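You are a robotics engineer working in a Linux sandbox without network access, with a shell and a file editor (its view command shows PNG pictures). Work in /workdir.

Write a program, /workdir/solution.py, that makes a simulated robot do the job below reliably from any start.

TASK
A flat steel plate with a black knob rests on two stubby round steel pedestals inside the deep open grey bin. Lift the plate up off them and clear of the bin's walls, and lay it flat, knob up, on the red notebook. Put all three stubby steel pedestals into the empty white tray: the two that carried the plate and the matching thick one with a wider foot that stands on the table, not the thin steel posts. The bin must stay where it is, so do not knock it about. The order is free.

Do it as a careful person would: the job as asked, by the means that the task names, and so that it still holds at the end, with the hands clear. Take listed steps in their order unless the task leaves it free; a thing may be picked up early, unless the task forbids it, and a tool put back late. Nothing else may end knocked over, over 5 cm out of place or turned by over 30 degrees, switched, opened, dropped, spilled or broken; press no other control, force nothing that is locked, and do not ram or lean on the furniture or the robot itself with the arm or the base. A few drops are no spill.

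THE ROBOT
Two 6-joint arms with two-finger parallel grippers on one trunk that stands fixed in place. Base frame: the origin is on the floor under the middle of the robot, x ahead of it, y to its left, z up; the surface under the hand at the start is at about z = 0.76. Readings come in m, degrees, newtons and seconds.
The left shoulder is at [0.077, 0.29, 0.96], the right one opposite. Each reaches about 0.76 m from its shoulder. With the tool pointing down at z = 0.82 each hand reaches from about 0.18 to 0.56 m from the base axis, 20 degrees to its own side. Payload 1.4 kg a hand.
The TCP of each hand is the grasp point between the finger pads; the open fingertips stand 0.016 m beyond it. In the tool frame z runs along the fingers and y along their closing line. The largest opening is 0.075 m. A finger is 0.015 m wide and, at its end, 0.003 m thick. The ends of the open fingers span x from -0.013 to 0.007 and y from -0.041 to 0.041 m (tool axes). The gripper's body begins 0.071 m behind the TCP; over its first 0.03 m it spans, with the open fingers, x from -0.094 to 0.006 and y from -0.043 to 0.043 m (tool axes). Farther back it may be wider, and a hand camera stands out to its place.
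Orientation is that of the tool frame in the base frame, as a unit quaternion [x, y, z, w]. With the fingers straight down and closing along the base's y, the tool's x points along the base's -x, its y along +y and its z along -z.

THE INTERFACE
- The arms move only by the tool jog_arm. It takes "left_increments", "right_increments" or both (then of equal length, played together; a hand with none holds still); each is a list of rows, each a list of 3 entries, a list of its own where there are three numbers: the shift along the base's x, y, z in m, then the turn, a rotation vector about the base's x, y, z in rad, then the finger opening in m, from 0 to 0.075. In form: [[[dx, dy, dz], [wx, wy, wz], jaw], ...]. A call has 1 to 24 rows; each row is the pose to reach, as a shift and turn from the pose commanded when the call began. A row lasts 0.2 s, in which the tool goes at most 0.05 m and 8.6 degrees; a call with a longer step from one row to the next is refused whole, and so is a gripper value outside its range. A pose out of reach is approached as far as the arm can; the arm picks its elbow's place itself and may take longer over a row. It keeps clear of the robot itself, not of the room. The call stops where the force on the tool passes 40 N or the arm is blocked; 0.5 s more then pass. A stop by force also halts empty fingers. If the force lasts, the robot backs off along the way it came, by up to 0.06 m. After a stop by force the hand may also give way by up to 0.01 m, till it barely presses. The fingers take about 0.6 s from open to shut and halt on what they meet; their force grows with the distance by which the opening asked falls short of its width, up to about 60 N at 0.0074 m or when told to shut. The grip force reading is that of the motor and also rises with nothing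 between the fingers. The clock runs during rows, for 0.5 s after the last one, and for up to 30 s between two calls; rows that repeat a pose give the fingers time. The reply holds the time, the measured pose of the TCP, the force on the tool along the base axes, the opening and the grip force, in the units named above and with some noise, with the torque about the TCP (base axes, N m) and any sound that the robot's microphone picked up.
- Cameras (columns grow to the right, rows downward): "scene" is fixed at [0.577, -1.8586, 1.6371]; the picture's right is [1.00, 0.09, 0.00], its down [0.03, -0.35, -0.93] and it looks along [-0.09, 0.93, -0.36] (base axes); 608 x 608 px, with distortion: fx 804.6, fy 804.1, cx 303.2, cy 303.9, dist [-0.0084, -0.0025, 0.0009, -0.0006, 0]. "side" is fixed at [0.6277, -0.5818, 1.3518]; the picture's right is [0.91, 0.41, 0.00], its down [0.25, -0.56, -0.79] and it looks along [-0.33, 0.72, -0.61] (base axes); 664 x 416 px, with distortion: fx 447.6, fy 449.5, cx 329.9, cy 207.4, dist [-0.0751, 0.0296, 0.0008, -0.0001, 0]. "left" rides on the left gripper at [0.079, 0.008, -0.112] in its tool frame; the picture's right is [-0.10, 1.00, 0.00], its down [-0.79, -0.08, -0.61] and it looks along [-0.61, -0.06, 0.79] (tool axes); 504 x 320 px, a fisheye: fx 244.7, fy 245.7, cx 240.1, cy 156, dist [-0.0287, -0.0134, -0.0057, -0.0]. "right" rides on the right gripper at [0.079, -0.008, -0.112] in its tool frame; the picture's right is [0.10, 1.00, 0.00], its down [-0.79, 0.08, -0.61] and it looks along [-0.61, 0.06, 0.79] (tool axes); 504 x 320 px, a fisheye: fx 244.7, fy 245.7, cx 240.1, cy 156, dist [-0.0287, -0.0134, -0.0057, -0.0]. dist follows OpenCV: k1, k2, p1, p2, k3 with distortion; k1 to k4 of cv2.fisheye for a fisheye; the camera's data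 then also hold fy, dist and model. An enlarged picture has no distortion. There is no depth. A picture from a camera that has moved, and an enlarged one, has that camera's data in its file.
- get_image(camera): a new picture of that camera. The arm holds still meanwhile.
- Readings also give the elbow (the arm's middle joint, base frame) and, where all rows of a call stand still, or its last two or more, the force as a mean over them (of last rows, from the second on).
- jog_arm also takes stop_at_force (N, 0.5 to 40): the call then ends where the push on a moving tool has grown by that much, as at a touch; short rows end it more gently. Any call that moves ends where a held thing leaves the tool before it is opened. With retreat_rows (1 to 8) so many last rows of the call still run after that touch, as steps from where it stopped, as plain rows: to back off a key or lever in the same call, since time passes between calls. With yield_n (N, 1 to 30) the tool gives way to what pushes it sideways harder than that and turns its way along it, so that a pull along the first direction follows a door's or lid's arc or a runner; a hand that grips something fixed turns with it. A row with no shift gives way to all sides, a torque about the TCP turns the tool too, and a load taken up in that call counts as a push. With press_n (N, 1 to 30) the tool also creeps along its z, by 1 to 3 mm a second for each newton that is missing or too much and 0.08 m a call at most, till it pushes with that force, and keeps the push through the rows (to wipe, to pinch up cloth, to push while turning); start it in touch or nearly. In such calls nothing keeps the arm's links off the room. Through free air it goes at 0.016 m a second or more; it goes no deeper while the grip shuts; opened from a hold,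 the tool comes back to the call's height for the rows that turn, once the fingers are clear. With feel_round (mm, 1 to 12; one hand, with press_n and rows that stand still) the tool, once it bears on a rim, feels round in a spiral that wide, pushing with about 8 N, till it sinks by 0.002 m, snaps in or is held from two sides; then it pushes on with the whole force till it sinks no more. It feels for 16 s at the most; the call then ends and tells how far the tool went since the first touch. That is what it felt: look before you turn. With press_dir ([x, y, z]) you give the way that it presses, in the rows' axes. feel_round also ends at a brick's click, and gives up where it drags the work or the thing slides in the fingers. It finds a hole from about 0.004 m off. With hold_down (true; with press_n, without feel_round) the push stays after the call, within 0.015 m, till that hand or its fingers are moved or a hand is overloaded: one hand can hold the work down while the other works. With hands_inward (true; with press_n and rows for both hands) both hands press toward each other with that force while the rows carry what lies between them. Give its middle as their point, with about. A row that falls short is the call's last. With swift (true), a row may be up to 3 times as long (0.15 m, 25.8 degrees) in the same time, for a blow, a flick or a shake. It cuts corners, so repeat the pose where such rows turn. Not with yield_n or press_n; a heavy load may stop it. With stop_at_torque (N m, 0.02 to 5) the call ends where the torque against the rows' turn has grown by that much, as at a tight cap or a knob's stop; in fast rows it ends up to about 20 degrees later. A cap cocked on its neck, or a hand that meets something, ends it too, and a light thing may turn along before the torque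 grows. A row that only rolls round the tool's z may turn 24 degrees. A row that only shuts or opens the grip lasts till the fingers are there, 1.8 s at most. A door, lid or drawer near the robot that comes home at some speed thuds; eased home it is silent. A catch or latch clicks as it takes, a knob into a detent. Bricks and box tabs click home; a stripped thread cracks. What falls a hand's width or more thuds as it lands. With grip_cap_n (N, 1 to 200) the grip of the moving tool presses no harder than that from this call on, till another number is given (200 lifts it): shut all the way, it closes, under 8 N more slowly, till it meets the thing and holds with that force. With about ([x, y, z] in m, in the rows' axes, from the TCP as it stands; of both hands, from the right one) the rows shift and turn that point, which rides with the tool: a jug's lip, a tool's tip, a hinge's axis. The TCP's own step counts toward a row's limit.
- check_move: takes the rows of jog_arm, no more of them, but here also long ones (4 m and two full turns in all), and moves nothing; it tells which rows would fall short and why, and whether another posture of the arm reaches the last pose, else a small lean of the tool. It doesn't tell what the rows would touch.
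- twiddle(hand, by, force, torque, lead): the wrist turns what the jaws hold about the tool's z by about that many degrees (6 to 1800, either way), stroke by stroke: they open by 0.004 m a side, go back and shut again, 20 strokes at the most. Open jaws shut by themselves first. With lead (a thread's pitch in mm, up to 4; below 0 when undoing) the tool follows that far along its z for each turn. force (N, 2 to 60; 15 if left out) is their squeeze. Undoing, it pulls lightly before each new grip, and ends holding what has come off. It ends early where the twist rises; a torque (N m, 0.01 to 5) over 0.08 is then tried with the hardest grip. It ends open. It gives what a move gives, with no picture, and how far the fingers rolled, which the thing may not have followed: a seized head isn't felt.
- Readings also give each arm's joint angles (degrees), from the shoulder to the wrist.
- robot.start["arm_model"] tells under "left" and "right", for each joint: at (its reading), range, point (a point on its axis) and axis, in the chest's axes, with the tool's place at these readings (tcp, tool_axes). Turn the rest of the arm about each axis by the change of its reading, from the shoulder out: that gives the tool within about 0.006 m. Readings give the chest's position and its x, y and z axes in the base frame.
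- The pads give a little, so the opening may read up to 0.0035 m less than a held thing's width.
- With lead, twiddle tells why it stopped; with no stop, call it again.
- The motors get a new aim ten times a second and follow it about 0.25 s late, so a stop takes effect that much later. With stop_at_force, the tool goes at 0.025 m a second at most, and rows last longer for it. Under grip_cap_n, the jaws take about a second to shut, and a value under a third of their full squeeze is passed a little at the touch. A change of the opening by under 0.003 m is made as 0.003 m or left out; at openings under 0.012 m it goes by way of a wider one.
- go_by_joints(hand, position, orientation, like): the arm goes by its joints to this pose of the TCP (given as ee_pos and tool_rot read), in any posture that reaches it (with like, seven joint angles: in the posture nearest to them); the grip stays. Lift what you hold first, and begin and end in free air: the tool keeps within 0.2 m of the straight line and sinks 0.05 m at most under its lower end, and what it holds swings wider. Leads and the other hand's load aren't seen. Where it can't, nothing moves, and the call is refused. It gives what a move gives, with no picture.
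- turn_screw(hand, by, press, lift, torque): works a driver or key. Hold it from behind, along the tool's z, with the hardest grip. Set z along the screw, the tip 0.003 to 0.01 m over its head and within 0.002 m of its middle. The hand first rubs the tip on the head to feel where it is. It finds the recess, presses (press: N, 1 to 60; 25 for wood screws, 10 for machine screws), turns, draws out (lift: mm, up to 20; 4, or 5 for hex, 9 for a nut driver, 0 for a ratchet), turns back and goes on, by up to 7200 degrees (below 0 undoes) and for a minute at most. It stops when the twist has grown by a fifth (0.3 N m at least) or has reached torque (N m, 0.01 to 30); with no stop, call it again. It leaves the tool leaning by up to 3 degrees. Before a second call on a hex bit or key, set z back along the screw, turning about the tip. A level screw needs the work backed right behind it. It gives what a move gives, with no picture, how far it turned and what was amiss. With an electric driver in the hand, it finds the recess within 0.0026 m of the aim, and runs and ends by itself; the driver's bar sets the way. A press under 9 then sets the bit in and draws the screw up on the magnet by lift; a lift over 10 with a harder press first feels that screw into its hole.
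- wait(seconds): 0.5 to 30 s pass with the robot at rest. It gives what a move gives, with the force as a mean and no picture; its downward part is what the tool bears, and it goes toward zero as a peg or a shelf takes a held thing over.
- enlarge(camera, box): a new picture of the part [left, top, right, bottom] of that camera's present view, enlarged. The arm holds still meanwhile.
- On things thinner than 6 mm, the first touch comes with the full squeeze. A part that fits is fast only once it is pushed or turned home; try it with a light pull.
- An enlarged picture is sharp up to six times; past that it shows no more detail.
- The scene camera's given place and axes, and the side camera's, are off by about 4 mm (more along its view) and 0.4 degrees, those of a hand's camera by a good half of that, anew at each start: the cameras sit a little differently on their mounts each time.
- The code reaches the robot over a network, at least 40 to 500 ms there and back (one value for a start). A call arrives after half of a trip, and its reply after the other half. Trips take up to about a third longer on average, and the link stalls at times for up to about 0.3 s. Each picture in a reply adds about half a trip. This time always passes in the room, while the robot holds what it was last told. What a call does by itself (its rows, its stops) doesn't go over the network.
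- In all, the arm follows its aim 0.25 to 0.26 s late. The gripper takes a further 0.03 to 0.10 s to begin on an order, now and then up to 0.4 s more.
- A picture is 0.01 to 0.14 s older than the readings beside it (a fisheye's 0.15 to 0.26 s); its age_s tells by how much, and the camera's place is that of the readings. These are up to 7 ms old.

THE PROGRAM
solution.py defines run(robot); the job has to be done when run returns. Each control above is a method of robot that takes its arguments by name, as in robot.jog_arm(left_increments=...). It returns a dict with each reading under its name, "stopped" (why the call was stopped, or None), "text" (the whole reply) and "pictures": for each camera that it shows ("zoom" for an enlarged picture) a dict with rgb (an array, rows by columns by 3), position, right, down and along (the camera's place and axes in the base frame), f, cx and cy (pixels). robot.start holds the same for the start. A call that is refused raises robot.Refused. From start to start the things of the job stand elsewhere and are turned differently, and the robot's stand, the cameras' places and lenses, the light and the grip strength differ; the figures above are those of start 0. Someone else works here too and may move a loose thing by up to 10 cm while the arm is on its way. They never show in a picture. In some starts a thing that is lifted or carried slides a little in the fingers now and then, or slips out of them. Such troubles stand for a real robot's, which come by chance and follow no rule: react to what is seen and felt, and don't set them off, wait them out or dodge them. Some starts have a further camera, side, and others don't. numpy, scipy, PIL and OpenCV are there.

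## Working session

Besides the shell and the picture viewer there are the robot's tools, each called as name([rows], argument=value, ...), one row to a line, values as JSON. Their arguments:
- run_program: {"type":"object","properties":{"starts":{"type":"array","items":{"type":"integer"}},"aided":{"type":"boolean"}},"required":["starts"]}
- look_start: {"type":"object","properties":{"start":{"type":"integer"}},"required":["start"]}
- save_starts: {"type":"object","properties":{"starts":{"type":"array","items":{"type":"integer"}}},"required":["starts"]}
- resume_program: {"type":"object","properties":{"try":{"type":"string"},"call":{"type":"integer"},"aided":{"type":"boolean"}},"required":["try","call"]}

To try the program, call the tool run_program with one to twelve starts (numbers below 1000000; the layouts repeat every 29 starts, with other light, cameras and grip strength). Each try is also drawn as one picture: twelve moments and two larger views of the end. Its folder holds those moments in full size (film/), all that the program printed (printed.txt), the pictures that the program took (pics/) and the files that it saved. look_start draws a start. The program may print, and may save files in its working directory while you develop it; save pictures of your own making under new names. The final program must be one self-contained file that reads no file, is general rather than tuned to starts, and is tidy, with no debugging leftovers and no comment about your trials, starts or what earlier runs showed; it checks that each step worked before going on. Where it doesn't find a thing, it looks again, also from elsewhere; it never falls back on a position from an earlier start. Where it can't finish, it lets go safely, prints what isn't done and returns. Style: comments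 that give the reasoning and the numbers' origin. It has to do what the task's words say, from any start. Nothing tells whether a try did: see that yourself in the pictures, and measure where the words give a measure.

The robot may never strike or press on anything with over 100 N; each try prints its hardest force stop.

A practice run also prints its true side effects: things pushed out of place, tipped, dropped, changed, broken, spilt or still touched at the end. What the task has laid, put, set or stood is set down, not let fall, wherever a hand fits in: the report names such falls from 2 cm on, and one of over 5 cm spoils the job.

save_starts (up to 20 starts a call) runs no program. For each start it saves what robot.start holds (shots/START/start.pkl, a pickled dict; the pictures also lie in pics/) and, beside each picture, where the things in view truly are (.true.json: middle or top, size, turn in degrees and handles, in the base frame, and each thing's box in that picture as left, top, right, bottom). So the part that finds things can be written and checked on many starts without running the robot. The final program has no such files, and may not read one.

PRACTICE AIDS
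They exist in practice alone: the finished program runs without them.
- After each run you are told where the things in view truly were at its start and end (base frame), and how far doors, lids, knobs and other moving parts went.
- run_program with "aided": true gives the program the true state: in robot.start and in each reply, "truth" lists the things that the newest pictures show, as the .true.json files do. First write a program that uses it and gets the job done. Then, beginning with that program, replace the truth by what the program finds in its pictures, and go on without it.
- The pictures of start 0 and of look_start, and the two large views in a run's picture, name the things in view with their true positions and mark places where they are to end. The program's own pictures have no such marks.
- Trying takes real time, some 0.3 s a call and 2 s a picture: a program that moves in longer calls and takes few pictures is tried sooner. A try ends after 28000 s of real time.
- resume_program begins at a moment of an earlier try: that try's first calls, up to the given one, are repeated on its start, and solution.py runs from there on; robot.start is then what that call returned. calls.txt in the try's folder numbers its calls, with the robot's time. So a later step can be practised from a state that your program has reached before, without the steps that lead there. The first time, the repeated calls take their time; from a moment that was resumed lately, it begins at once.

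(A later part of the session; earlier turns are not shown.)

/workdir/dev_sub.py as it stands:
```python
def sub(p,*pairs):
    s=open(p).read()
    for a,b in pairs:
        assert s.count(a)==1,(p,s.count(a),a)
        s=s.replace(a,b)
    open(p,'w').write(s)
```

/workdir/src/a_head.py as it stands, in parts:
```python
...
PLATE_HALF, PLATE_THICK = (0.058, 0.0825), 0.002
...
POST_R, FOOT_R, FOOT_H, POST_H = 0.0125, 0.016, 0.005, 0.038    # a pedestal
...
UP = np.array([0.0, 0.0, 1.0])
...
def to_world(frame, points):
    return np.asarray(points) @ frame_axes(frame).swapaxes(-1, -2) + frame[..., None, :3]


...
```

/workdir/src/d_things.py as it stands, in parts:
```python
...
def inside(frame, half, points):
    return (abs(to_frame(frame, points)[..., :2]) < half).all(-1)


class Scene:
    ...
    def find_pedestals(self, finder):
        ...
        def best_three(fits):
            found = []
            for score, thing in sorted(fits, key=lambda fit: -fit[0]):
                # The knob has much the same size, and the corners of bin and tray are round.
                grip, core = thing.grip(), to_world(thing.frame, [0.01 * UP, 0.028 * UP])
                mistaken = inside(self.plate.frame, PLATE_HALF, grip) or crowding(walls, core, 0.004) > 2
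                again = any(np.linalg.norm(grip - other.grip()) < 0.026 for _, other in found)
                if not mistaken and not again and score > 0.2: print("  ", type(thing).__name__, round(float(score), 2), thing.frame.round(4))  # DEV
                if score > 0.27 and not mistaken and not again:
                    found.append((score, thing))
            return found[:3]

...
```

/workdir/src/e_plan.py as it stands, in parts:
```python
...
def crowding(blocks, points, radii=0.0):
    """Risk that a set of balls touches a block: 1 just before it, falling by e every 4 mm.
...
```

```bash
cd /workdir; cat src/d_find.py src/e_plan.py
```

```text
# ------------------------------------------------------------------- finding things
# A shape is a table of points on a thing's edges, in its own frame.  Columns: place; direction;
# whether the point belongs to a round outline, which is the same from whichever side it is
# seen; and whether it shows only from above (1), only from below (-1) or always (0).
def line(start, end, step, round_=False):
    length = np.linalg.norm(np.subtract(end, start))
    points = np.linspace(start, end, 2 + int(length / step))
    return np.c_[points, np.tile(np.r_[np.subtract(end, start) / length, round_, 0], (len(points), 1))]


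def box(half, z, step=0.005):
    """The four sides of a level rectangle, the one at -y first."""
    corners = [(x * half[0], y * half[1], z) for x, y in ((-1, -1), (1, -1), (1, 1), (-1, 1), (-1, -1))]
    return [line(a, b, step) for a, b in zip(corners, corners[1:])]


def ring(radius, z, count, face=1):
    """The edge of a cylinder's top (1) or bottom (-1), whose far half the cylinder may hide."""
    (x, y), one = circle(1, count).T, np.ones(count)
    return np.c_[radius * x, radius * y, z * one, -y, x, 0 * one, one, face * (x < 0.01)]


def flanks(radius, low, high):
    return [line((0, y, low), (0, y, high), 0.003, True) for y in (-radius, radius)]


def behind_walls(bin_, eye, points):
    """Whether a wall of the bin stands between the eye and each point."""
    eye = to_frame(bin_, eye)
    rays = to_frame(bin_, points) - eye + 1e-9
    hidden = False
    for k, side, top in ((0, -1, BIN_RIM), (0, 1, BIN_RIM), (1, 1, BIN_RIM), (1, -1, BIN_LOW_WALL)):
        share = (side * BIN_HALF[k] - eye[k]) / rays[..., k]
        hidden = hidden | ((0 < share) & (share < 1) & (eye[2] + share * rays[..., 2] < top - bin_[2])
                           & (abs(eye[1 - k] + share * rays[..., 1 - k]) < BIN_HALF[1 - k]))
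    return hidden


def refine(rate, frames, freedom):
    """The best (score, frame) near some frames: vary the best ones by less and less."""
    dice = np.random.default_rng(0)
    for scale in np.geomspace(1, 0.12, 3 + np.count_nonzero(freedom)):
        best = frames[np.argsort(-rate(frames))[:12]]
        frames = np.r_[best, np.resize(best, (150, 6)) + scale * dice.normal(0, freedom, (150, 6))]
    scores = rate(frames)
    return scores.max(), frames[scores.argmax()]


class Finder:
    """Finds shapes in views that have their true poses, minding what the bin hides."""

    DOUBT = 0.15                        # added to the views' weights: one poor view proves little

    def __init__(self, views, bin_=None, channel="grey"):
        self.views, self.bin, self.channel = views, bin_, channel

    def sight(self, view, points):
        """Pixels of points, and how much the view counts there: by its detail, if they show."""
        pixels = view.project(points)
        detail = 1e-6 * view.focal.prod() / ((points - view.place) ** 2).sum(-1)   # pixels a mm2
        weight = view.sample(view.clear, pixels) * np.minimum(detail, 1)
        if self.bin is not None:
            weight[behind_walls(self.bin, view.place, points)] = 0
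        return pixels, weight

    def edge_map(self, xs, ys, z):
        """How clearly the views agree on an edge at each place of a level plane.

        Only edges that truly lie at that height fall on the same place in all views.  The
        channels are cosine and sine of twice the edge's angle: disordered edges cancel out,
        and it doesn't matter which side is dark, since steel mirrors its surroundings.
        """
        plane = grid(xs, ys, [z]).reshape(len(xs), len(ys), 3)
        total, weights = 0, 0
        for view in self.views:
            pixels, weight = self.sight(view, plane)
            slopes = view.sample(view.edges[self.channel], pixels)
            a, b = np.gradient(pixels, axis=(0, 1))
            along = 1j * (a * slopes).sum(-1) - (b * slopes).sum(-1)
            along /= abs(along) + 1e-9
            total = total + weight * np.linalg.norm(slopes, axis=-1) * along ** 2
            weights = weights + weight
        mean = total / (weights + self.DOUBT)
        return np.dstack([mean.real, mean.imag]).astype(np.float32)

    def scan(self, shape, area, height, yaws, count, others=()):
        """The best few frames, 2 cm apart, of a shape's level edges on a 2 mm raster.

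        They keep 9 cm from the middles of other large things, whose edges might pass for it.
        """
        res, shape = 0.002, shape[shape[:, 5] == 0]
        size = int(np.hypot(*shape[:, :2].T).max() / res) + 2
        xs, ys = (np.arange(low - res * size, high + res * size, res) for low, high in area)
        frames = grid(xs[size:-size], ys[size:-size], [height], [0], [0], [0])
        best = np.full(len(frames), -np.inf)
        layers = [(self.edge_map(xs, ys, height + z), shape[shape[:, 2] == z])
                  for z in np.unique(shape[:, 2])]
        for yaw in yaws:
            scores = 0
            for edges, layer in layers:
                cells = np.round(layer[:, :3] @ turn(UP, yaw)[:2].T / res).astype(int) + size
                angles = 2 * (np.arctan2(layer[:, 4], layer[:, 3]) + yaw)
                stencil = np.zeros((2 * size + 1, 2 * size + 1, 2), np.float32)
                np.add.at(stencil, tuple(cells.T), np.c_[np.cos(angles), np.sin(angles)])
                scores = scores + cv2.matchTemplate(edges, stencil, cv2.TM_CCORR).ravel()
            frames[scores > best, 3] = yaw
            best = np.maximum(best, scores)
        for other in others:
            best[apart(frames, other) < 0.09] = -np.inf
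        found = []
        for _ in range(count):
            found.append(frames[best.argmax()])
            best[apart(frames, found[-1]) < 0.02] = -np.inf
        return np.array(found)

    def sweep(self, shape, middle, turns, count):
        """The best few frames of a leaning shape near a place, its foot a pedestal high at most."""
        res, layers, shape = 0.003, 16, shape[shape[:, 5] == 0]
        xs, ys = (centre + spread(0.15, res) for centre in middle[:2])
        zs = TABLE + np.arange(0, 0.22, res)
        # How well an edge at each of 12 angles fits at each point in space.
        edges = np.stack([self.edge_map(xs, ys, z) for z in zs], 2)
        fits = np.tensordot(circle(1, 12).astype(np.float32), edges, (1, 3))
        frames, best = np.c_[np.zeros((len(turns), 3)), turns], []
        for frame in frames:
            points, along = to_world(frame, shape[:, :3]), to_world(frame, shape[:, 3:6])
            cells = np.round((points - points.min(0)) / res).astype(int)
            angles = np.round(np.arctan2(along[:, 1], along[:, 0]) * 12 / np.pi).astype(int) % 12
            a, b = len(xs) - cells[:, :2].max(0)
            scores = sum(fits[n, i:i + a, j:j + b, k:k + layers] for n, (i, j, k) in zip(angles, cells))
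            i, j, k = np.unravel_index(scores.argmax(), scores.shape)
            frame[:3] = (xs[i], ys[j], zs[k]) - points.min(0)
            best.append(scores.max())
        return frames[np.argsort(best)[-count:]]

    def score(self, shape, frames):
        """How well the pictures' edges follow a shape in each frame: 0 by chance, 1 at best."""
        axes = frame_axes(frames)
        total, weights = 0, 0
        for view in self.views:
            eye = apply(axes.swapaxes(1, 2), view.place - frames[:, :3])
            facing = axes @ turn(UP, np.arctan2(eye[:, 1], eye[:, 0]))
            points, along = (np.where(shape[:, 6:7] > 0, part @ facing.swapaxes(1, 2),
                                      part @ axes.swapaxes(1, 2))
                             for part in (shape[:, :3], shape[:, 3:6]))
            points += frames[:, None, :3]
            pixels, weight = self.sight(view, points)
            weight *= eye[:, 2:] * shape[:, 7] >= 0
            u, v = np.moveaxis(view.project(points + 0.001 * along) - pixels, -1, 0)
            a, b = np.moveaxis(view.sample(view.edges[self.channel], pixels), -1, 0)
            across, lengthwise = a * v - b * u, a * u + b * v      # an edge has its slope across it
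            fit = (across ** 2 - lengthwise ** 2) / (np.hypot(a, b) * (u * u + v * v) + 1e-9)
            total, weights = total + (weight * fit).mean(1), weights + weight.mean(1)
        return total / (weights + self.DOUBT)

    def fit(self, shape, frames, freedom):
        return refine(lambda frames: self.score(shape, frames), frames, freedom)


def grid_offset(views, others):
    """The whole cells by which two arms' views disagree; holes alone can't tell them."""
    xs, ys = np.arange(0.25, 0.75, PITCH / 10), np.arange(-0.3, 0.5, PITCH / 10)
    scores = 0
    for channel in ("grey", "red"):                            # the tray and the notebook
        ours, theirs = (Finder(group, None, channel).edge_map(xs, ys, TRAY_RIM - 0.003)
                        for group in (views, others))
        scores = scores + cv2.matchTemplate(ours, theirs[30:-30, 30:-30], cv2.TM_CCORR)[::10, ::10]
    print("offset scores", np.sort(scores.ravel())[::-1][:4].round())  # DEV
    return PITCH * (np.array(np.unravel_index(scores.argmax(), scores.shape)) - 3)


# ------------------------------------------------------------------------- planning
def block(frame, middle, half, top, rounding=0.0, bottom=0.0):
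    """An upright obstacle, whose plan is a rectangle in that frame, grown by the rounding."""
    return (*(frame[:2] + turn(UP, frame[3])[:2, :2] @ middle), frame[3], *half, rounding, top, bottom)


def wall_blocks(frame, half, thick, top, front):
    x, y = half
    return [block(frame, (-x, 0), (thick, y), top), block(frame, (x, 0), (thick, y), top),
            block(frame, (0, y), (x, thick), top), block(frame, (0, -y), (x, thick), front)]


def scene_blocks(scene, carried=None):
    """All that a hand must keep clear of, except the thing that it carries.

    Flat tops are entered 5 mm too low, since the finger ends work that close above them.
    """
    blocks = [block(ORIGIN, (0.5, 0), (1, 1), TABLE - 0.005),
              block(ORIGIN, (scene.far_edge() + 0.2, 0), (0.2, 1), TABLE + 0.2),     # a bottle's height
              block(ORIGIN, (0, 0), (0.18, 0.5), 0.91),          # the beam that carries the arms
              block(scene.book, (0, 0), BOOK_HALF, BOOK_TOP - 0.005),
              *scene.walls()]
    for thing in scene.things():
        if thing is not carried:
            blocks += thing.blocks()
    return blocks


def crowding(blocks, points, radii=0.0):
    """Risk that a set of balls touches a block: 1 just before it, falling by e every 4 mm.

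    That is about the error of a position here, from the pictures and friction together.
    """
    x, y, z = np.moveaxis(points, -1, 0).astype(np.float32)
    radii, total = np.float32(radii), 0
    for bx, by, yaw, half_x, half_y, rounding, top, bottom in np.array(blocks, np.float32):
        u = np.maximum(abs((x - bx) * np.cos(yaw) + (y - by) * np.sin(yaw)) - half_x, 0)
        v = np.maximum(abs((y - by) * np.cos(yaw) - (x - bx) * np.sin(yaw)) - half_y, 0)
        side, height = np.maximum(np.sqrt(u * u + v * v) - rounding, 0), z - z.clip(bottom, top)
        gap = (np.sqrt(side * side + height * height) - radii).min(-1)
        total = total + np.exp(-gap / 0.004) + 2 * (gap <= 0)
    return total


def higher_than(height, blocks):
    """What is no higher than a load's underside is its support, not an obstacle."""
    return [b for b in blocks if b[6] > height + 0.002]


def strain(play):
    """Risk of a pose near the end of the reach, where a stretched arm follows badly."""
    return np.exp(np.minimum((0.002 - play) / 0.006, 5))


class Router:
    """Rates poses and finds ways for one hand, with or without a load, among blocks."""

    def __init__(self, arm, blocks, jaw, load=None):
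        other_hand = block(ORIGIN, (arm.parking[0] - 0.04, -arm.parking[1]), (0, 0), 2.0, 0.13)
        self.arm, self.blocks, self.hand, self.load = arm, [*blocks, other_hand], hand_shape(jaw), load

    def hand_risk(self, poses):
        if len(poses) > 500:                                   # in portions, to save memory
            return np.concatenate([self.hand_risk(half) for half in np.array_split(poses, 2)])
        q, play = self.arm.solve(poses)
        total = strain(play)
        ok = total < 3                                         # the others need no closer look
        # Balls of 5 cm cover the two wrist motors and the lower forearm.
        grip, _, joints = self.arm.chain.forward(q[ok])
        forearm = np.linspace(joints[:, 3], joints[:, 2], 6, axis=1)[:, :3]
        links = np.concatenate([joints[:, 4:5], forearm], 1) + (poses[ok, :3] - grip)[:, None]
        points = np.concatenate([in_hand(poses[ok], self.hand[:, :3]), links], 1)
        total[ok] += crowding(self.blocks, points, np.r_[self.hand[:, 3], [0.05] * 4])
        return total

    def load_risk(self, poses, resting=None):
        """What is no higher than the load's underside in its resting pose is its support."""
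        if self.load is None:
            return np.zeros(len(poses))
        support = 0 if resting is None else in_hand(resting, self.load)[:, 2].min()
        return crowding(higher_than(support, self.blocks), in_hand(poses, self.load))

    def escape(self, pose):
        """Poses up from one into free air, a centimetre apart, and their risks.

        Each step may shift and turn a little, to stay between the walls and within the
        reach, which shrinks with height.  Only near the thing must the fingers go straight.
        """
        turns = [(0, 0, 0), *0.05 * np.eye(3), *-0.05 * np.eye(3)]
        shifts = [(0, 0), *circle(0.003, 8), *circle(0.007, 8)]
        moves = np.array([(*shift, 0.01, *angles) for angles in turns for shift in shifts])
        detour = 5 * np.hypot(moves[:, 0], moves[:, 1]) + abs(moves[:, 3:]) @ (0.3, 0.6, 0.7)
        touching = self.load_risk(pose[None], pose)            # a wall that it lies against
        poses, risks = [pose], [0.0]
        while poses[-1][2] < FREE_AIR:
            straight = len(poses) < (3 if self.load is None else 2)
            choice = poses[-1] + (moves[:1] if straight else moves)
            hand, load = self.hand_risk(choice), self.load_risk(choice, pose)
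            best = np.argmin(hand + load + detour[:len(choice)])
            poses.append(choice[best])
            risks.append(hand[best] + max(load[best] - touching[0], 0))
        return np.array(poses), np.maximum.accumulate(risks)

    def route(self, start, goal):
        """The risk of the best way, and its three legs: up, across and down."""
        (up, up_risk), (down, down_risk) = self.escape(start), self.escape(goal)
        best = (np.inf,)
        for height in np.arange(max(start[2], goal[2]) + 0.03, FREE_AIR + 0.1, 0.01)[:20]:
            i, j = (min(np.searchsorted(leg[:, 2], height), len(leg) - 1) for leg in (up, down))
            across = densify(np.array([up[i], down[j]]), 0.008, 0.06)
            # On the move the hand may sag by a centimetre; twice that is a little safer.
            level, sagged, low = ((self.hand_risk(way) + self.load_risk(way)).max()
                                  for way in (across, raised(across, -0.012), raised(across, -0.025)))
            risk = max(up_risk[i], down_risk[j], level, sagged)
            cost = risk + 0.1 * min(low, 1) + 0.5 * height
            if cost < best[0]:
                best = (cost, risk, (up[:i + 1], across, down[j::-1]))
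        return best[1:]


class Plan(NamedTuple):
    """What one arm does with one thing, between two poses.  The default stands for no plan."""

    cost: float = np.inf                # risk, awkwardness and dislike of the result together
    risk: float = np.inf
    arm: Arm = None
    thing: Thing = None
    pick: np.ndarray = None
    place: np.ndarray = None
    load: np.ndarray = None             # the thing's hull in tool axes


def cheapest(plans):
    return min(plans, key=lambda plan: plan.cost, default=Plan())


def plan_carry(arm, scene, thing, spots, dislike):
    """The best way for this arm to carry a thing to one of the spots (x, y, z of a support).

    `dislike(frame)` is the cost of leaving it in that frame.  The tilt changes from the pick
    to the place by as much as the thing leans, so that it comes down level.  All costs are on
    the scale of `crowding`: 0.1 is a mere preference, 1 is poor, and 3 out of the question.
    """
    tilts, headings = np.radians(np.arange(-24, 50, 4)), np.radians(np.arange(-120, 121, 5))
    rest, hull = scene_blocks(scene, thing), thing.hull()
    empty = Router(arm, rest, JAW_OPEN)

    def hand_costs(poses):
        flat = poses.reshape(-1, 6)
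        grip = flat[0, :3]
        # It must be possible to lift there as well: over the rim, if it is in the bin.
        lift = BIN_RIM + 0.02 - grip[2] - hull[:, 2].min() if scene.in_bin(grip) else 0.03
        risk = empty.hand_risk(flat) + 0.2 * np.tanh(strain(arm.solve(raised(flat, lift))[1]))
        outward = np.arctan2(*(grip - arm.chain.points[0])[1::-1])
        comfort = 0.2 * flat[:, 4] ** 2 + 0.02 * (flat[:, 3] - outward) ** 2 + 0.6 * abs(flat[:, 5])
        return (risk + comfort).reshape(poses.shape[:-1])

    # A roll of 36 degrees gets the hand to a pedestal that touches a wall.  It lowers one finger
    # and swings both ends towards that wall, which the grip point makes up for.
    picks = grid(*thing.grip()[:, None], headings, tilts, spread(0.63, 0.09))
    picks += sideways(picks, thing.SWAY)
    picks[:, 2] += 0.006 * abs(picks[:, 5])
    picks = picks.reshape(len(headings), len(tilts), -1, 6)
    axis, up = (vector @ tool_axes(picks) for vector in (thing.axis(), thing.up()))
    # The tilt at which it would hang level.  Outside these bounds the hand meets the plate.
    slants = np.arctan2(-up[..., 0], -up[..., 2])
    # The closing line should be square to the thing's axis; the fingers put a little right.
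    pick_costs = np.where((slants < -0.44) | (slants > 1.15), np.inf,
                          hand_costs(picks) + (axis[..., 1] / thing.SKEW) ** 2)
    best_roll = (*np.indices(pick_costs.shape[:2]), pick_costs.argmin(2))
    picks, slants, pick_costs = picks[best_roll], slants[best_roll], pick_costs[best_roll]
    if pick_costs.min() > 3:
        return Plan()
    # A plate that leans a lot may be brought down on one edge, to tip flat from there.
    miss = np.maximum(abs(tilts - slants[..., None]) - 0.036, 0)
    lean_costs = (miss / (thing.DROOP + 0.6 * thing.lean())) ** 2

    grips = spots - hull[:, 2].min() * UP
    places = np.array([grid(*grip[:, None], headings, tilts, [0]) for grip in grips])
    places = places.reshape(-1, *picks.shape)
    place_costs = np.array([hand_costs(poses) for poses in places])
    turns = np.r_[headings[0] - headings[:0:-1], headings - headings[0]]
    hulls = hull @ turn(UP, turns).swapaxes(1, 2)
    load_costs = np.array([crowding(higher_than(spot[2], rest), grip + hulls)
                           + [dislike(np.r_[spot, thing.frame[3] + angle, 0, 0]) for angle in turns]
                           for spot, grip in zip(spots, grips)])
    index = np.arange(len(headings))
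    load_costs = load_costs[:, index - index[:, None] + index[-1]]

    options = []
    for t, u in np.ndindex(len(tilts), len(tilts)):
        # Axes of the table: spot, heading at the pick, heading at the place.
        costs = ((pick_costs[:, t] + lean_costs[:, t, u])[:, None]
                 + place_costs[:, None, :, u] + load_costs)
        s, a, b = np.unravel_index(costs.argmin(), costs.shape)
        options.append((costs.min(), picks[a, t], slants[a, t], places[s, b, u], spots[s]))
    # Only the best few are worth the search for a way; more of them for an awkward load.
    options.sort(key=lambda option: option[0])
    best = Plan()
    for cost, pick, slant, place, spot in options[:6 + int(30 * thing.lean())]:
        if cost < min(best.cost, 3):
            load = hull @ tool_axes(np.r_[pick[:4], slant, 0])
            place = raised(place, spot[2] - in_hand(place, load)[:, 2].min())
            loaded = Router(arm, rest, 2 * POST_R, load)
            risk = max(loaded.route(pick, place)[0], *empty.hand_risk(np.array([pick, place])),
                       loaded.load_risk(place[None], place)[0])
            if cost + risk < best.cost:
                best = Plan(cost + risk, risk, arm, thing, pick, place, load)
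    return best


def plan_shift(arm, scene, pedestal):
    """The best way for this arm to move a pedestal 4 cm off the bin's walls with a fingertip."""
    # One that lies across the bin can be gripped only in the half next to the robot.
    way = (scene.bin[:3] - (0.04 * pedestal.axis()[0] ** 2, 0, 0) - pedestal.grip()) * (1, 1, 0)
    way /= np.linalg.norm(way)
    # Best, the tip comes down 14 mm behind it and pushes.  Else it comes down on top and rolls
    # it along: the farther behind the crest, the farther.
    rear = (pedestal.hull() @ way).min()
    behind = np.r_[pedestal.grip()[:2], BIN_FLOOR + 0.018] + (rear - 0.014) * way
    tips = np.r_[[behind], pedestal.crest() - np.outer([0.006, 0.003, 0], way)]
    table = grid(range(4), spread(2.1, 0.17), np.arange(-0.42, 0.85, 0.14), spread(0.63, 0.09))
    rank, starts = table[:, 0].astype(int), np.c_[np.zeros((len(table), 3)), table[:, 1:]]
    corners = in_hand(starts, grid([-0.01, 0.007], [-0.004, 0.004], [0.016]) - GRIP)
    lowness = np.exp(-corners[..., 2:] / 0.002)                # the lowest corners are the tip
    starts[:, :3] = tips[rank] - (lowness * corners).sum(1) / lowness.sum(1)
    ends = starts + np.r_[0.04 * way, 0, 0, 0]
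    router = Router(arm, scene_blocks(scene, pedestal), JAW_NARROW)
    costs = router.hand_risk(starts) + router.hand_risk(ends) + np.array([0, 0.8, 1.1, 1.4])[rank]
    costs[rank == 0] += crowding(pedestal.blocks(), in_hand(starts[rank == 0], router.hand[:, :3]))
    best = Plan()
    for k in costs.argsort()[:6]:
        risk = max(*router.hand_risk(np.array([starts[k], ends[k]])),
                   *(router.escape(pose)[1][-1] for pose in (starts[k], ends[k])))
        if costs[k] + risk < best.cost:
            best = Plan(costs[k] + risk, risk, arm, pedestal, starts[k], ends[k])
    return best
```

```bash
cd /workdir; cat src/f_job.py; cat final.sh build.sh; cat dev_q12.py; cat dev_q14.py
```

```text
# -------------------------------------------------------------------------- the job
def viewpoint(arm, target, heading):
    """A pose in free air, facing about that way, from which the hand's camera sees a target."""
    poses = grid([0], [0], [FREE_AIR], heading + spread(1.0, 0.1), spread(0.35, 0.035) + 0.35, [0])
    headings, tilts = poses[:, 3:5].T
    camera = apply(tool_axes(poses), arm.mount)
    # The fingers leave the picture free from 2 to 33 degrees ahead of their own direction.
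    ahead = (FREE_AIR + camera[:, 2] - target[2]) * np.tan(tilts + 0.36)
    forward = np.c_[np.cos(headings), np.sin(headings)]
    poses[:, :2] = target[:2] - camera[:, :2] - ahead[:, None] * forward
    cost = (abs(headings - heading) + tilts + strain(arm.solve(poses)[1] - 0.01)
            + 50 * np.maximum(0.28 - poses[:, 0], 0))          # nearer is the robot's own beam
    return poses[cost.argmin()]


class Job:
    def __init__(self, robot):
        self.robot = robot
        self.arms = self.left, self.right = Arm(robot, "left"), Arm(robot, "right")
        self.scene = Scene()
        self.last = None                    # the arm that worked last, once both are calibrated
        self.focus = None                   # where it last was at work

    # ---- looking
    def tour(self, arm, swing):
        """Pictures of one arm's side of the bench; it ends out of the other arm's way."""
        scene = self.scene
        # Till the things are found, it aims at the middle, right and left of the bench in reach.
        aims = ((scene.tray, (0.5, 0.05)), (scene.bin, (0.5, -0.15)), (scene.book, (0.47, 0.28)))
        tray, bin_, book = (np.r_[aim if frame is None else frame[:2], TRAY_RIM] for frame, aim in aims)
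        tray = tray - (0.03, 0, 0)                             # with the bench in front of it
        if arm is self.right:
            targets = [(tray, 0.15), (bin_ + (0, 0.02, 0.03), 0.7), (bin_ + (0, -0.02, 0.03), 1.45)]
        else:
            targets = [(tray, -0.3), (tray, -1.2), (book, -0.3)]
        if self.focus is not None and arm is self.last:
            targets = [(self.focus, heading) for heading in (-0.5, 0.5)] + targets
        views = []
        arm.jaw = JAW_WIDE
        for target, heading in targets:
            arm.fly(viewpoint(arm, target, heading + swing))
            seen = arm.look(None if target is book else target)
            views += seen if len(seen[0].holes) else []
        arm.fly(arm.parking)
        return views

    def prepare(self, swing):
        """Calibrate both arms and bring them into one frame; gives their pictures."""
        for arm in self.arms:
            arm.fly(raised(arm.pose(), max(arm.parking[2] - arm.pose()[2], 0)), arm.parking)
        views = {}
        for arm in (self.right, self.left):
            views[arm] = [view for view in arm.look() if len(view.holes)] + self.tour(arm, swing)
            if len(arm.sightings) < 3:
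                raise Trouble(f"the {arm.side} camera doesn't show the bench well enough")
            arm.fit_mount(views[arm])
            arm.count_cells()
        self.left.renumber(grid_offset(views[self.right], views[self.left]))
        self.last = self.right
        return views[self.right] + views[self.left]

    def survey(self, swing):
        """Pictures of everything; the hand that is at work is first taken out of the way."""
        self.withdraw(self.last)
        other = self.left if self.last is self.right else self.right
        return self.tour(self.last, swing) + self.tour(other, swing)

    # ---- deciding
    def plate_is_done(self):
        """Level, at the notebook's height, and with nearly all of it on the notebook."""
        plate = self.scene.plate
        return (plate.lean() < 0.05 and abs(plate.frame[2] - BOOK_TOP) < 0.006
                and inside(self.scene.book, (0.02, 0.025), plate.frame))

    def undone(self):
        missing = 3 - sum(map(self.scene.in_tray, self.scene.pedestals))
        return (([] if self.plate_is_done() else ["the plate is not on the notebook"])
                + ([f"{missing} of the pedestals are not in the tray"] if missing else []))

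    def errands(self):
        """What could be carried next, best first, as (thing, spots, dislike)."""
        scene, plate = self.scene, self.scene.plate

        def spots(frame, xs, ys, z):
            return to_world(frame, grid(xs, ys, [z - TABLE]))

        if not self.plate_is_done():
            yield (plate, spots(scene.book, [0], [0], BOOK_TOP),
                   lambda frame: 3 * wrap(frame[3] - scene.book[3], np.pi) ** 2)
            # Neither arm may reach both the plate and the notebook.  The empty tray, between
            # them, is the one free place large enough to change hands.
            if plate.lean() < 0.2 and apart(plate.frame, scene.tray) > 0.05:
                shifts = spread(0.03, 0.015)
                yield plate, spots(scene.tray, shifts, shifts, TRAY_RIM), self.wobble
            # A leaning plate is first laid flat on the bench, to be gripped anew.
            if plate.lean() > 0.05 or scene.in_bin(plate.frame):
                yield (plate, self.bare_spots(plate.frame, 2),
                       lambda frame: 8 * (1 - self.bareness(to_world(frame, Plate.SOLE))))
            return
        # The back of the bin allows the least tilt, so the least reach: it has first choice.
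        waiting = sorted((p for p in scene.pedestals if not scene.in_tray(p)),
                         key=lambda p: -to_frame(scene.bin, p.frame)[1] if scene.in_bin(p.frame) else 1)
        for pedestal in waiting:
            # Three rows 44 mm apart leave room for the fingers between any two pedestals.
            # The far row is filled first if it can be: the near one is open to any grip.
            yield (pedestal, spots(scene.tray, spread(0.044, 0.022), spread(0.02, 0.01), TRAY_FLOOR),
                   lambda frame: (15 * abs(wrap(to_frame(scene.tray, frame)[0], 0.044))
                                  + (scene.tray[0] + 0.044 - frame[0])))
        # A grip that fits the bin may not reach the tray: then it is changed on the bench.
        for pedestal in waiting:
            if apart(pedestal.frame, scene.tray) > 0.17 or scene.in_bin(pedestal.frame):
                yield pedestal, self.bare_spots(scene.tray - (0.05, 0, 0, 0, 0, 0), 1), lambda _: 0.4

    def wobble(self, frame):
        """Cost of resting the plate on the tray's rim, from how well its middle is supported."""
        rim = to_world(self.scene.tray, TRAY_SHAPE[:, :3])
        under = rim[inside(frame, np.subtract(PLATE_HALF, 0.006), rim), :2]    # 6 mm for errors
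        if len(under) < 3:
            return 9
        margin = cv2.pointPolygonTest(cv2.convexHull(under.astype(np.float32)), tuple(frame[:2]), True)
        return np.exp(min((0.012 - margin) / 0.008, 3))

    def bareness(self, points):
        """The share of some points that lie where the bench's holes have been seen."""
        cells = np.round(points[:, :2] / PITCH).astype(int)
        return np.mean([tuple(cell) in self.scene.bare for cell in cells])

    def bare_spots(self, near, cells):
        """The nearest places on the bench with so many bare cells to every side."""
        around = PITCH * grid(spread(cells, 1), spread(cells, 1))
        places = PITCH * np.array(sorted(self.scene.bare))
        places = places[[self.bareness(place + around) > 0.95 for place in places]]
        places = places[apart(places, near).argsort()[:24]]
        return np.c_[places, np.full(len(places), TABLE)]

    def choose(self, daring):
        """The first errand that is easy for an arm, or else the least costly one."""
        best = Plan()
        for thing, spots, dislike in self.errands():
            if len(spots) == 0:
                continue
            plans = [plan_carry(arm, self.scene, thing, spots, dislike) for arm in self.arms]
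            print("   choice", thing.NAME, [(round(float(c[0]), 2), round(float(c[1]), 2)) for c in plans])  # DEV
            best = cheapest([best, *(plan for plan in plans if plan.risk < daring)])
            if best.cost < 0.7 and best.risk < 0.25:           # over 5.5 mm of room everywhere
                break
        return best

    def work(self, daring):
        """Carry the next thing; or, if no grip fits, make room for one."""
        scene, plan = self.scene, self.choose(daring)
        if plan.arm is not None:
            return self.carry(plan)
        # A standing pedestal may topple when it is shifted, so that is the last resort.
        stuck = [p for p in scene.pedestals if scene.in_bin(p.frame) and self.plate_is_done()
                 and (isinstance(p, FallenPedestal) or daring > 1.4)]
        plan = cheapest([plan_shift(arm, scene, p) for p in stuck for arm in self.arms])
        if plan.risk > 2 * daring:                             # it has to work close to a wall
            raise Trouble("what is left is out of sight, or can't be gripped safely")
        return self.shift(plan)

    # ---- carrying
    def approach(self, plan, jaw):
        """Go to a thing and look at it once more.  Gives the last 3 cm of the way to it."""
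        arm, thing = plan.arm, plan.thing
        self.last, self.focus = arm, thing.grip()
        _, (up, across, down) = Router(arm, scene_blocks(self.scene), jaw).route(arm.pose(), plan.pick)
        # The last look is from 6 cm above, or from higher up if the bin's wall is in the way.
        top, sight = (thing.grip() + 0.006 * UP)[None, None], Finder([], self.scene.bin).sight
        shown = [k for k, pose in enumerate(down[:-6]) if sight(arm.view_from(pose), top)[1] > 0]
        hover = max(shown, default=0)
        arm.jaw = jaw
        arm.fly(*up[1:], *across)
        if shown:
            arm.follow(down[:hover + 1], rest=2)
            finder = Finder(arm.look(), self.scene.bin)
            shifts = grid(spread(0.008, 0.001), spread(0.008, 0.001), [0], [0], [0], [0])
            scores = finder.score(thing.SHAPE, thing.frame + shifts)
            print("   hover", len(down) - 1 - hover, round(float(scores.max()), 2), (1e3 * shifts[scores.argmax()][:2]).round(1))  # DEV
            if scores.max() < 0.16:                            # an empty place scores about 0.1
                raise Trouble(f"the {thing.NAME} is no longer there")
            if scores.max() > 0.3:                             # else too little of it shows
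                down = down + shifts[scores.argmax()]
        arm.follow(down[hover:-3], 0.01)
        arm.settle(down[-4])                                   # the last pose above the thing
        return down[-4:]

    def pick_up(self, plan):
        """Grip a thing, and check that by the jaw's width.  Gives the pose of the grip."""
        arm, thing, down = plan.arm, plan.thing, self.approach(plan, JAW_OPEN)
        arm.follow(down, 0.01)
        arm.settle(down[-1])
        print("   at", (1e3 * (arm.pose() - down[-1])).round(1))  # DEV
        held = down[-1] + thing.tipping(down[-1])
        if (held != down[-1]).any():                           # else its foot would shove the bin
            arm.follow([down[-1], held], 0.004)
        arm.set_jaw(0)
        print("   grip", arm.width(), arm.reply[arm.side + "_grasp_force"], (1e3 * (arm.pose() - held)).round(1))  # DEV
        if not thing.WIDTHS[0] < arm.width() < thing.WIDTHS[1]:
            raise Trouble(f"the fingers missed the {thing.NAME}")
        return held

    def shift(self, plan):
        """Move a pedestal with a fingertip; slowly, or it would roll on to the other wall."""
        print(f"{plan.arm.robot.now:.0f}s CARRY DRAG", plan.arm.side, plan.thing.frame.round(3), (plan.pick * [1, 1, 1, 57.3, 57.3, 57.3]).round(3), (plan.place - plan.pick)[:2].round(3), round(float(plan.risk), 2))  # DEV
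        arm, down = plan.arm, self.approach(plan, JAW_NARROW)
        arm.follow(down[:-1], 0.01)
        arm.settle(down[-2])
        # Asked for 6 mm more than it can go, the soft arm rests on a crest with a few newtons.
        start = raised(down[-1], -0.006)
        arm.follow([down[-2], start], 0.004)
        print("     press", (1e3 * (arm.pose() - down[-1])).round(1), arm.reply[arm.side + "_ft_force"])  # DEV
        arm.follow([start, start + plan.place - plan.pick], 0.002)
        print("     drawn", (1e3 * (arm.pose() - down[-1])).round(1), arm.reply[arm.side + "_ft_force"])  # DEV

    def lower(self, arm, place, reach):
        """Go down from 24 mm above a pose till the hand stops following; gives its height there.

        The force reading is mostly friction, but the soft arm simply stays behind its
        command.  Well above the expected height, a short stall may be mere backlash.
        """
        step, heights = 0.004, []
        arm.settle(raised(place, 0.024), 0.002)
        for level in np.arange(0.02, -reach, -step):
            arm.play([arm.solve(raised(place, level))[0] + arm.bias], rest=0)
            heights.append(arm.pose()[2] - place[2])
            print(f"     down {level * 1e3:.0f}", (1e3 * (arm.pose() - place)).round(1), arm.reply[arm.side + "_ft_force"])  # DEV
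            steps = 2 if abs(heights[-1]) < 0.006 else 6
            if len(heights) > steps and heights[-1 - steps] - heights[-1] < 0.2 * steps * step:
                break
        # Take back the push, or the hand would spring down as the fingers open.
        arm.play([arm.solve(raised(place, level + (steps - 0.5) * step))[0] + arm.bias], rest=0)
        return heights[-1]

    def deliver(self, arm, router, start, place):
        """Lift the load, take it across and set it down.  A lost load stops the arm by itself."""
        _, (up, across, down) = router.route(start, place)
        arm.rise(up)
        arm.settle(up[-1], 0.005)
        arm.follow(across)
        print("   across", arm.width(), (1e3 * (arm.pose() - across[-1])).round(1))  # DEV
        arm.creep(down[:-3])
        # A load can slide down by the 26 mm that tilted fingers overlap it, and no more.
        if self.lower(arm, place, 0.06) > 0.026:
            raise Trouble("something is in the way of the load")
        arm.set_jaw(JAW_OPEN)
        print("     open", (1e3 * (arm.pose() - place)).round(1), arm.reply[arm.side + "_ft_force"], arm.width())  # DEV

    def carry(self, plan):
        """Pick a thing up and deliver it; if the way is barred, put it back."""
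        arm, thing, scene = plan.arm, plan.thing, self.scene
        print(f"{arm.robot.now:.0f}s CARRY", arm.side, type(thing).__name__, (plan.pick * [1, 1, 1, 57.3, 57.3, 57.3]).round(3), (plan.place * [1, 1, 1, 57.3, 57.3, 57.3]).round(3), round(float(plan.risk), 2))  # DEV
        pick = self.pick_up(plan)
        router = Router(arm, scene_blocks(scene, thing), 2 * POST_R, plan.load)
        try:
            self.deliver(arm, router, pick, plan.place)
        except Trouble as trouble:
            if not arm.holds():
                raise
            print("Putting it back, as", trouble)
            self.deliver(arm, router, arm.pose(), pick)
        finally:
            # Set down or lost, it is now somewhere below the hand.
            thing.frame[:2] = arm.pose()[:2]
            self.focus = np.r_[thing.frame[:2], TABLE + POST_H / 2]

    def withdraw(self, arm):
        """Let go, on whatever lies below if something is still held, and rise into free air."""
        if arm.holds():
            self.lower(arm, raised(arm.pose(), -0.024), arm.pose()[2] - TABLE)
        if arm.jaw == 0:
            arm.set_jaw(JAW_OPEN)
        if arm.pose()[2] < FREE_AIR - 0.015:
            way = Router(arm, scene_blocks(self.scene), arm.jaw).escape(arm.pose())[0]
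            narrow = len(way) if self.scene.in_bin(way[0]) else 5
            arm.rise(way[:narrow])
            if len(way) > narrow:
                arm.follow(way[narrow - 1:])

    def run(self):
        """Look, do the next thing, and look again, till the pictures show the job done."""
        undone, failures = ["nothing has been moved"], 0
        for rounds_left in range(30, -1, -1):                  # five do, if all goes well
            # After a failure it looks from other sides, and accepts less room round the hand.
            swing, daring = (0, 0.25, -0.25, 0.5, -0.5)[failures % 5], min(0.6 + 0.3 * failures, 1.5)
            try:
                self.scene.update(self.prepare(swing) if self.last is None else self.survey(swing))
                undone = self.undone()
                if not undone:
                    print("Done: the plate lies on the notebook and three pedestals are in the tray.")
                    return
                if rounds_left:
                    self.work(daring)
                failures = 0
            except (Trouble, self.robot.Refused) as trouble:
                print(f"{self.robot.now:.0f}s", end=" ")  # DEV
                print(f"Trouble: {trouble}.")
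                failures += 1
                if failures == 10:                             # every side has had two looks
                    break
        try:
            if self.last is not None:
                self.withdraw(self.last)
        except (Trouble, self.robot.Refused) as trouble:
            undone.append(f"the hand could not be taken clear, as {trouble}")
        print("Not done, as last seen:", "; ".join(undone) + ".")
#!/bin/sh
cd /workdir
cat src/a_*.py src/b_*.py src/c_*.py src/d_find.py src/d_things.py src/e_*.py src/f_*.py | grep -v '# DEV$' > solution.py
printf '\n\ndef run(robot):\n    Job(robot).run()\n' >> solution.py
python3 -c "import ast;ast.parse(open('solution.py').read())"; wc -l solution.py; grep -n "DEV\|robot.now" solution.py; awk 'length>110{print FILENAME": "FNR": "length}' solution.py
#!/bin/sh
cd /workdir; cat src/a_*.py src/b_*.py src/c_*.py src/d_find.py src/d_things.py src/e_*.py src/f_*.py src/z_dev_log.py $1 src/z_dev_run.py > solution.py; python3 -c "import ast;ast.parse(open('solution.py').read())"; wc -l solution.py
"""Scene.update over the surveys of an unaided log"""
from dev_rep import *
import dev_rep;print=dev_rep.print=lambda *a:None
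S=Scene();G=[];n=0
for i,a,vs in replay(sys.argv[1]):
    if vs[0].jaw<.07: G=[];continue
    G.append(vs)
    if len(G)==8:
        try:
            S.update([v for g in G for v in g if len(g[0].holes)])
            builtins.print(n,'tray',S.tray[:2],'plate',S.plate.frame[:3],[int(S.in_tray(p)) for p in S.pedestals],flush=True)
        except Trouble as e: builtins.print(n,e)
        G=[];n+=1
        if n==int(sys.argv[2]): break
"""pedestal candidates of the surveys of logs: score, weight, gap to the walls, true or not"""
from dev_rep import *
import dev_rep
rows=[]
for d in sys.argv[2:]:
    log=[];print=dev_rep.print=lambda *a:log.append(a)
    S=Scene();G=[];off=None;TR=[]
    for i,a,vs in replay(d):
        if vs[0].jaw<.07: G=[];continue
        G.append(vs)
        if len(G)<8: continue
        V=[v for g in G for v in g if len(g[0].holes)];T=[t for g in G for t in g[0].truth];G=[];log.clear()
        try: S.update(V)
        except Trouble: continue
        B=[t for t in T if t['name']=='parts bin']
        if B and off is None: off=S.bin[:2]-B[0]['centre'][:2]
        P=[np.array(t['centre'][:2])+off for t in T if t['name']=='tall pedestal' and 'centre' in t and off is not None]
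        F=Finder(V,S.bin);seen=set()
        for l in log:
            if len(l)>3 and 'Pedestal' in str(l[1]) and tuple(l[3]) not in seen:
                seen.add(tuple(l[3]));f=l[3];s=F.score(Pedestal.SHAPE,f[None])[0];F.DOUBT=1e3;w=1e3*F.score(Pedestal.SHAPE,f[None])[0]/s-.15;F.DOUBT=.15
                core=to_world(f,[.01*UP,.028*UP]);gap=-4*np.log(max(crowding([b],core) for b in S.walls()))
                true=-1 if not P else int(min(np.linalg.norm(p-core.mean(0)[:2]) for p in P)<.01)
                rows.append((d[5:],i,l[1][0],true,s,w,gap,*to_frame(S.bin,f)[:2]))
    pickle.dump(rows,open(sys.argv[1],'wb'))
```

```bash
cd /workdir; cat dev_q15.py; ls -la /tmp/*.pkl cache | head -30; ls runs | tail -30
```

```text
import pickle,glob,numpy as np
R=[r for f in glob.glob('/tmp/r[0-9].pkl') for r in pickle.load(open(f,'rb'))]
print(len(R),sorted({r[0] for r in R}))
fmt=lambda r:'%s %d %s t%d s%.2f w%.2f gap%.0f (%.0f %.0f)'%(*r[:7],1e3*r[7],1e3*r[8])
T=[r for r in R if r[3]==1];print('true, least weight');[print(' ',fmt(r)) for r in sorted(T,key=lambda r:r[5])[:6]]
print('true, least gap');[print(' ',fmt(r)) for r in sorted(T,key=lambda r:r[6])[:5]]
print('true, least score');[print(' ',fmt(r)) for r in sorted(T,key=lambda r:r[4])[:5]]
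print('false');[print(' ',fmt(r)) for r in sorted([r for r in R if r[3]==0 or r[3]<0 and r[5]<1.5],key=lambda r:-r[4])[:14]]
-rw-r--r-- 1 agent agent 14932 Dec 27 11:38 /tmp/r1.pkl
-rw-r--r-- 1 agent agent 16892 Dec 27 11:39 /tmp/r2.pkl

cache:
total 761444
drwxr-xr-x  2 agent agent     4096 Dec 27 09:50 .
drwxr-xr-x 14 agent agent     4096 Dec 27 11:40 ..
-rw-r--r--  1 agent agent 18749828 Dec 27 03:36 008_start3.pkl
-rw-r--r--  1 agent agent 15011201 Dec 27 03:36 009_start0.pkl
-rw-r--r--  1 agent agent 11555047 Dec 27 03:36 009_start1.pkl
-rw-r--r--  1 agent agent 13418300 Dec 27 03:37 009_start4.pkl
-rw-r--r--  1 agent agent 13514931 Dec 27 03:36 009_start5.pkl
-rw-r--r--  1 agent agent 12780680 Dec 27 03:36 009_start6.pkl
-rw-r--r--  1 agent agent 12481401 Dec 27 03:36 009_start7.pkl
-rw-r--r--  1 agent agent  5465011 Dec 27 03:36 009_start8.pkl
-rw-r--r--  1 agent agent 23392792 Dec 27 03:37 010_start0.pkl
-rw-r--r--  1 agent agent 26004716 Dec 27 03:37 010_start3.pkl
-rw-r--r--  1 agent agent 18841913 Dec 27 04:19 011_start10.pkl
-rw-r--r--  1 agent agent 26177992 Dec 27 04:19 011_start4.pkl
-rw-r--r--  1 agent agent 23965179 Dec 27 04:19 011_start5.pkl
-rw-r--r--  1 agent agent 52568150 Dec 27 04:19 011_start7.pkl
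-rw-r--r--  1 agent agent 39503113 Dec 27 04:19 011_start8.pkl
-rw-r--r--  1 agent agent 22931566 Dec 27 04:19 011_start9.pkl
-rw-r--r--  1 agent agent 29906168 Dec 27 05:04 013_start11.pkl
-rw-r--r--  1 agent agent 30153816 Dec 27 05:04 013_start13.pkl
-rw-r--r--  1 agent agent 30474745 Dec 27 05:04 013_start14.pkl
-rw-r--r--  1 agent agent 20955312 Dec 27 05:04 013_start15.pkl
-rw-r--r--  1 agent agent 55775990 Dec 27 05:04 013_start16.pkl
-rw-r--r--  1 agent agent 41213112 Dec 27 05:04 013_start17.pkl
-rw-r--r--  1 agent agent 56578057 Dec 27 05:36 014_start19.pkl
022_start107
022_start108
022_start109
023_start100
023_start102
023_start109
024_start110
024_start111
024_start112
024_start113
024_start114
024_start115
024_start116
024_start117
024_start118
024_start119
024_start120
024_start121
025_start122
025_start123
025_start124
025_start125
025_start126
025_start127
025_start128
025_start129
025_start130
025_start131
025_start132
025_start133
```

```bash
cd /workdir; python3 dev_q15.py
```

```text
265 ['020_start19', '020_start7', '021_start7', '025_start128']
true, least weight
  021_start7 511 F t1 s0.38 w2.13 gap18 (-27 -89)
  021_start7 268 P t1 s0.50 w2.40 gap29 (-41 44)
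  021_start7 454 F t1 s0.34 w2.67 gap18 (-27 -90)
  020_start19 310 P t1 s0.48 w2.91 gap22 (48 -5)
  021_start7 213 P t1 s0.51 w3.00 gap30 (-41 13)
  020_start19 151 P t1 s0.46 w3.05 gap70 (0 2)
true, least gap
  021_start7 1201 F t1 s0.33 w5.75 gap13 (80 212)
  021_start7 454 F t1 s0.34 w2.67 gap18 (-27 -90)
  021_start7 511 F t1 s0.38 w2.13 gap18 (-27 -89)
  020_start7 1339 F t1 s0.30 w5.66 gap19 (35 193)
  021_start7 1070 F t1 s0.32 w4.99 gap20 (-51 190)
true, least score
  021_start7 969 F t1 s0.27 w3.43 gap27 (32 65)
  021_start7 1026 F t1 s0.29 w3.94 gap28 (30 65)
  020_start7 1339 F t1 s0.30 w5.66 gap19 (35 193)
  020_start7 1066 F t1 s0.31 w6.20 gap33 (14 42)
  021_start7 615 F t1 s0.31 w4.80 gap26 (33 66)
false
  025_start128 146 P t-1 s0.40 w1.29 gap7 (-64 -72)
  025_start128 282 P t-1 s0.40 w1.34 gap7 (-64 -72)
  025_start128 91 P t-1 s0.39 w1.35 gap7 (-64 -72)
  025_start128 210 P t-1 s0.38 w1.37 gap7 (-64 -72)
  025_start128 343 P t-1 s0.36 w1.38 gap7 (-64 -72)
  021_start7 802 F t0 s0.32 w0.80 gap230 (-153 463)
  020_start7 678 P t0 s0.29 w0.88 gap10 (-25 -128)
  020_start19 590 P t0 s0.27 w0.50 gap135 (-200 -170)
  020_start19 590 P t0 s0.26 w0.52 gap130 (-199 -158)
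  020_start19 660 F t0 s0.26 w2.37 gap7 (-73 87)
  020_start7 490 F t0 s0.25 w1.45 gap32 (108 136)
  020_start7 441 F t0 s0.25 w2.94 gap4 (107 93)
  020_start7 917 P t0 s0.25 w0.49 gap143 (-187 -208)
  021_start7 213 P t0 s0.24 w0.48 gap151 (-190 -216)
```

```bash
cd /workdir; export OMP_NUM_THREADS=1 OPENBLAS_NUM_THREADS=1; python3 - <<'E'
from dev_sub import sub
sub('src/d_things.py',
("""                # The knob has much the same size, and the corners of bin and tray are round.
                grip, core = thing.grip(), to_world(thing.frame, [0.01 * UP, 0.028 * UP])
                mistaken = inside(self.plate.frame, PLATE_HALF, grip) or crowding(walls, core, 0.004) > 2
""",
"""                # The knob has much the same size, and the corners of bin and tray are round.  But
                # no wall comes nearer to a pedestal's core than its radius, less 4 mm for errors.
                grip, core = thing.grip(), to_world(thing.frame, np.outer([POST_R, POST_H - POST_R], UP))
                mistaken = (inside(self.plate.frame, PLATE_HALF, grip)
                            or crowding(walls, core, POST_R - 0.004) > 2)
"""))
E
./build.sh; cat dev_rep.py | head -40; (timeout 500 python3 dev_q12.py runs/025_start128 5 > /tmp/a.txt 2>&1 & timeout 500 python3 dev_q12.py runs/025_start124 6 > /tmp/b.txt 2>&1; wait); cat /tmp/a.txt /tmp/b.txt
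```

```text
1627 solution.py
"""replay the pictures of a log through Arm.look"""
import sys,os,builtins,time
from dev_log import *
exec(source('abcde'))
np.set_printoptions(precision=3,suppress=True,linewidth=220)
class Fake:
    def __init__(s,L): s.L=L;s.start=L[0][2];s.i=0
    def get_image(s,camera): return s.L[s.i][2]
    def enlarge(s,camera,box): return s.L[s.i+1][2]
def replay(d,stop=None):
    """yields (call index, arm, views) for each look; the first 8 come once they are in one frame"""
    L=load(d);R=Fake(L);arms={s:Arm(R,s) for s in ('left','right')};V={'left':[],'right':[]};N={'left':0,'right':0};held=[]
    for i,(n,k,o) in enumerate(L[1:],1):
        if 'left_ee_pos' in o:
            for a in arms.values(): a.reply=o
        if n=='get_image' and k['camera'] in arms:
            c=k['camera'];a=arms[c];R.i=i
            z=i+1<len(L) and L[i+1][0]=='enlarge'
            vs=a.look(np.array([.5,0,.76]) if z else None)
            for v in vs: v.side,v.call,v.jaw,v.truth=c,i,a.width(),o.get('truth',[])
            if held is None: yield i,a,vs;continue
            N[c]+=1;held.append((i,a,vs));V[c]+=vs if len(vs[0].holes) else []
            if N[c]==4: a.fit_mount(V[c]);a.count_cells()
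            if N['left']==4 and N['right']==4:
                arms['left'].renumber(grid_offset(V['right'],V['left']))
                yield from held
                held=None
                if stop: return
if __name__=='__main__':
    for d in sys.argv[2:]:
        print(d)
        for _ in replay(d,int(sys.argv[1])): pass
0 tray [0.557 0.042] plate [ 0.537 -0.192  0.803] [0]
1 tray [0.557 0.042] plate [0.539 0.041 0.778] [0, 0, 0]
2 tray [0.557 0.042] plate [0.495 0.297 0.773] [0, 0, 0]
3 tray [0.555 0.042] plate [0.495 0.296 0.772] [1, 0, 0]
4 tray [0.556 0.042] plate [0.495 0.296 0.772] [1, 0, 1]
0 tray [0.549 0.012] plate [ 0.537 -0.192  0.802] [0]
1 tray [0.549 0.012] plate [0.537 0.032 0.778] [0, 0, 0]
2 tray [0.549 0.013] plate [0.559 0.3   0.773] [0, 0, 0]
3 tray [0.55  0.013] plate [0.558 0.3   0.773] [1, 0, 0]
4 tray [0.549 0.014] plate [0.559 0.3   0.773] [0, 1, 1]
5 tray [0.549 0.013] plate [0.559 0.3   0.772] [1, 1, 1]
```

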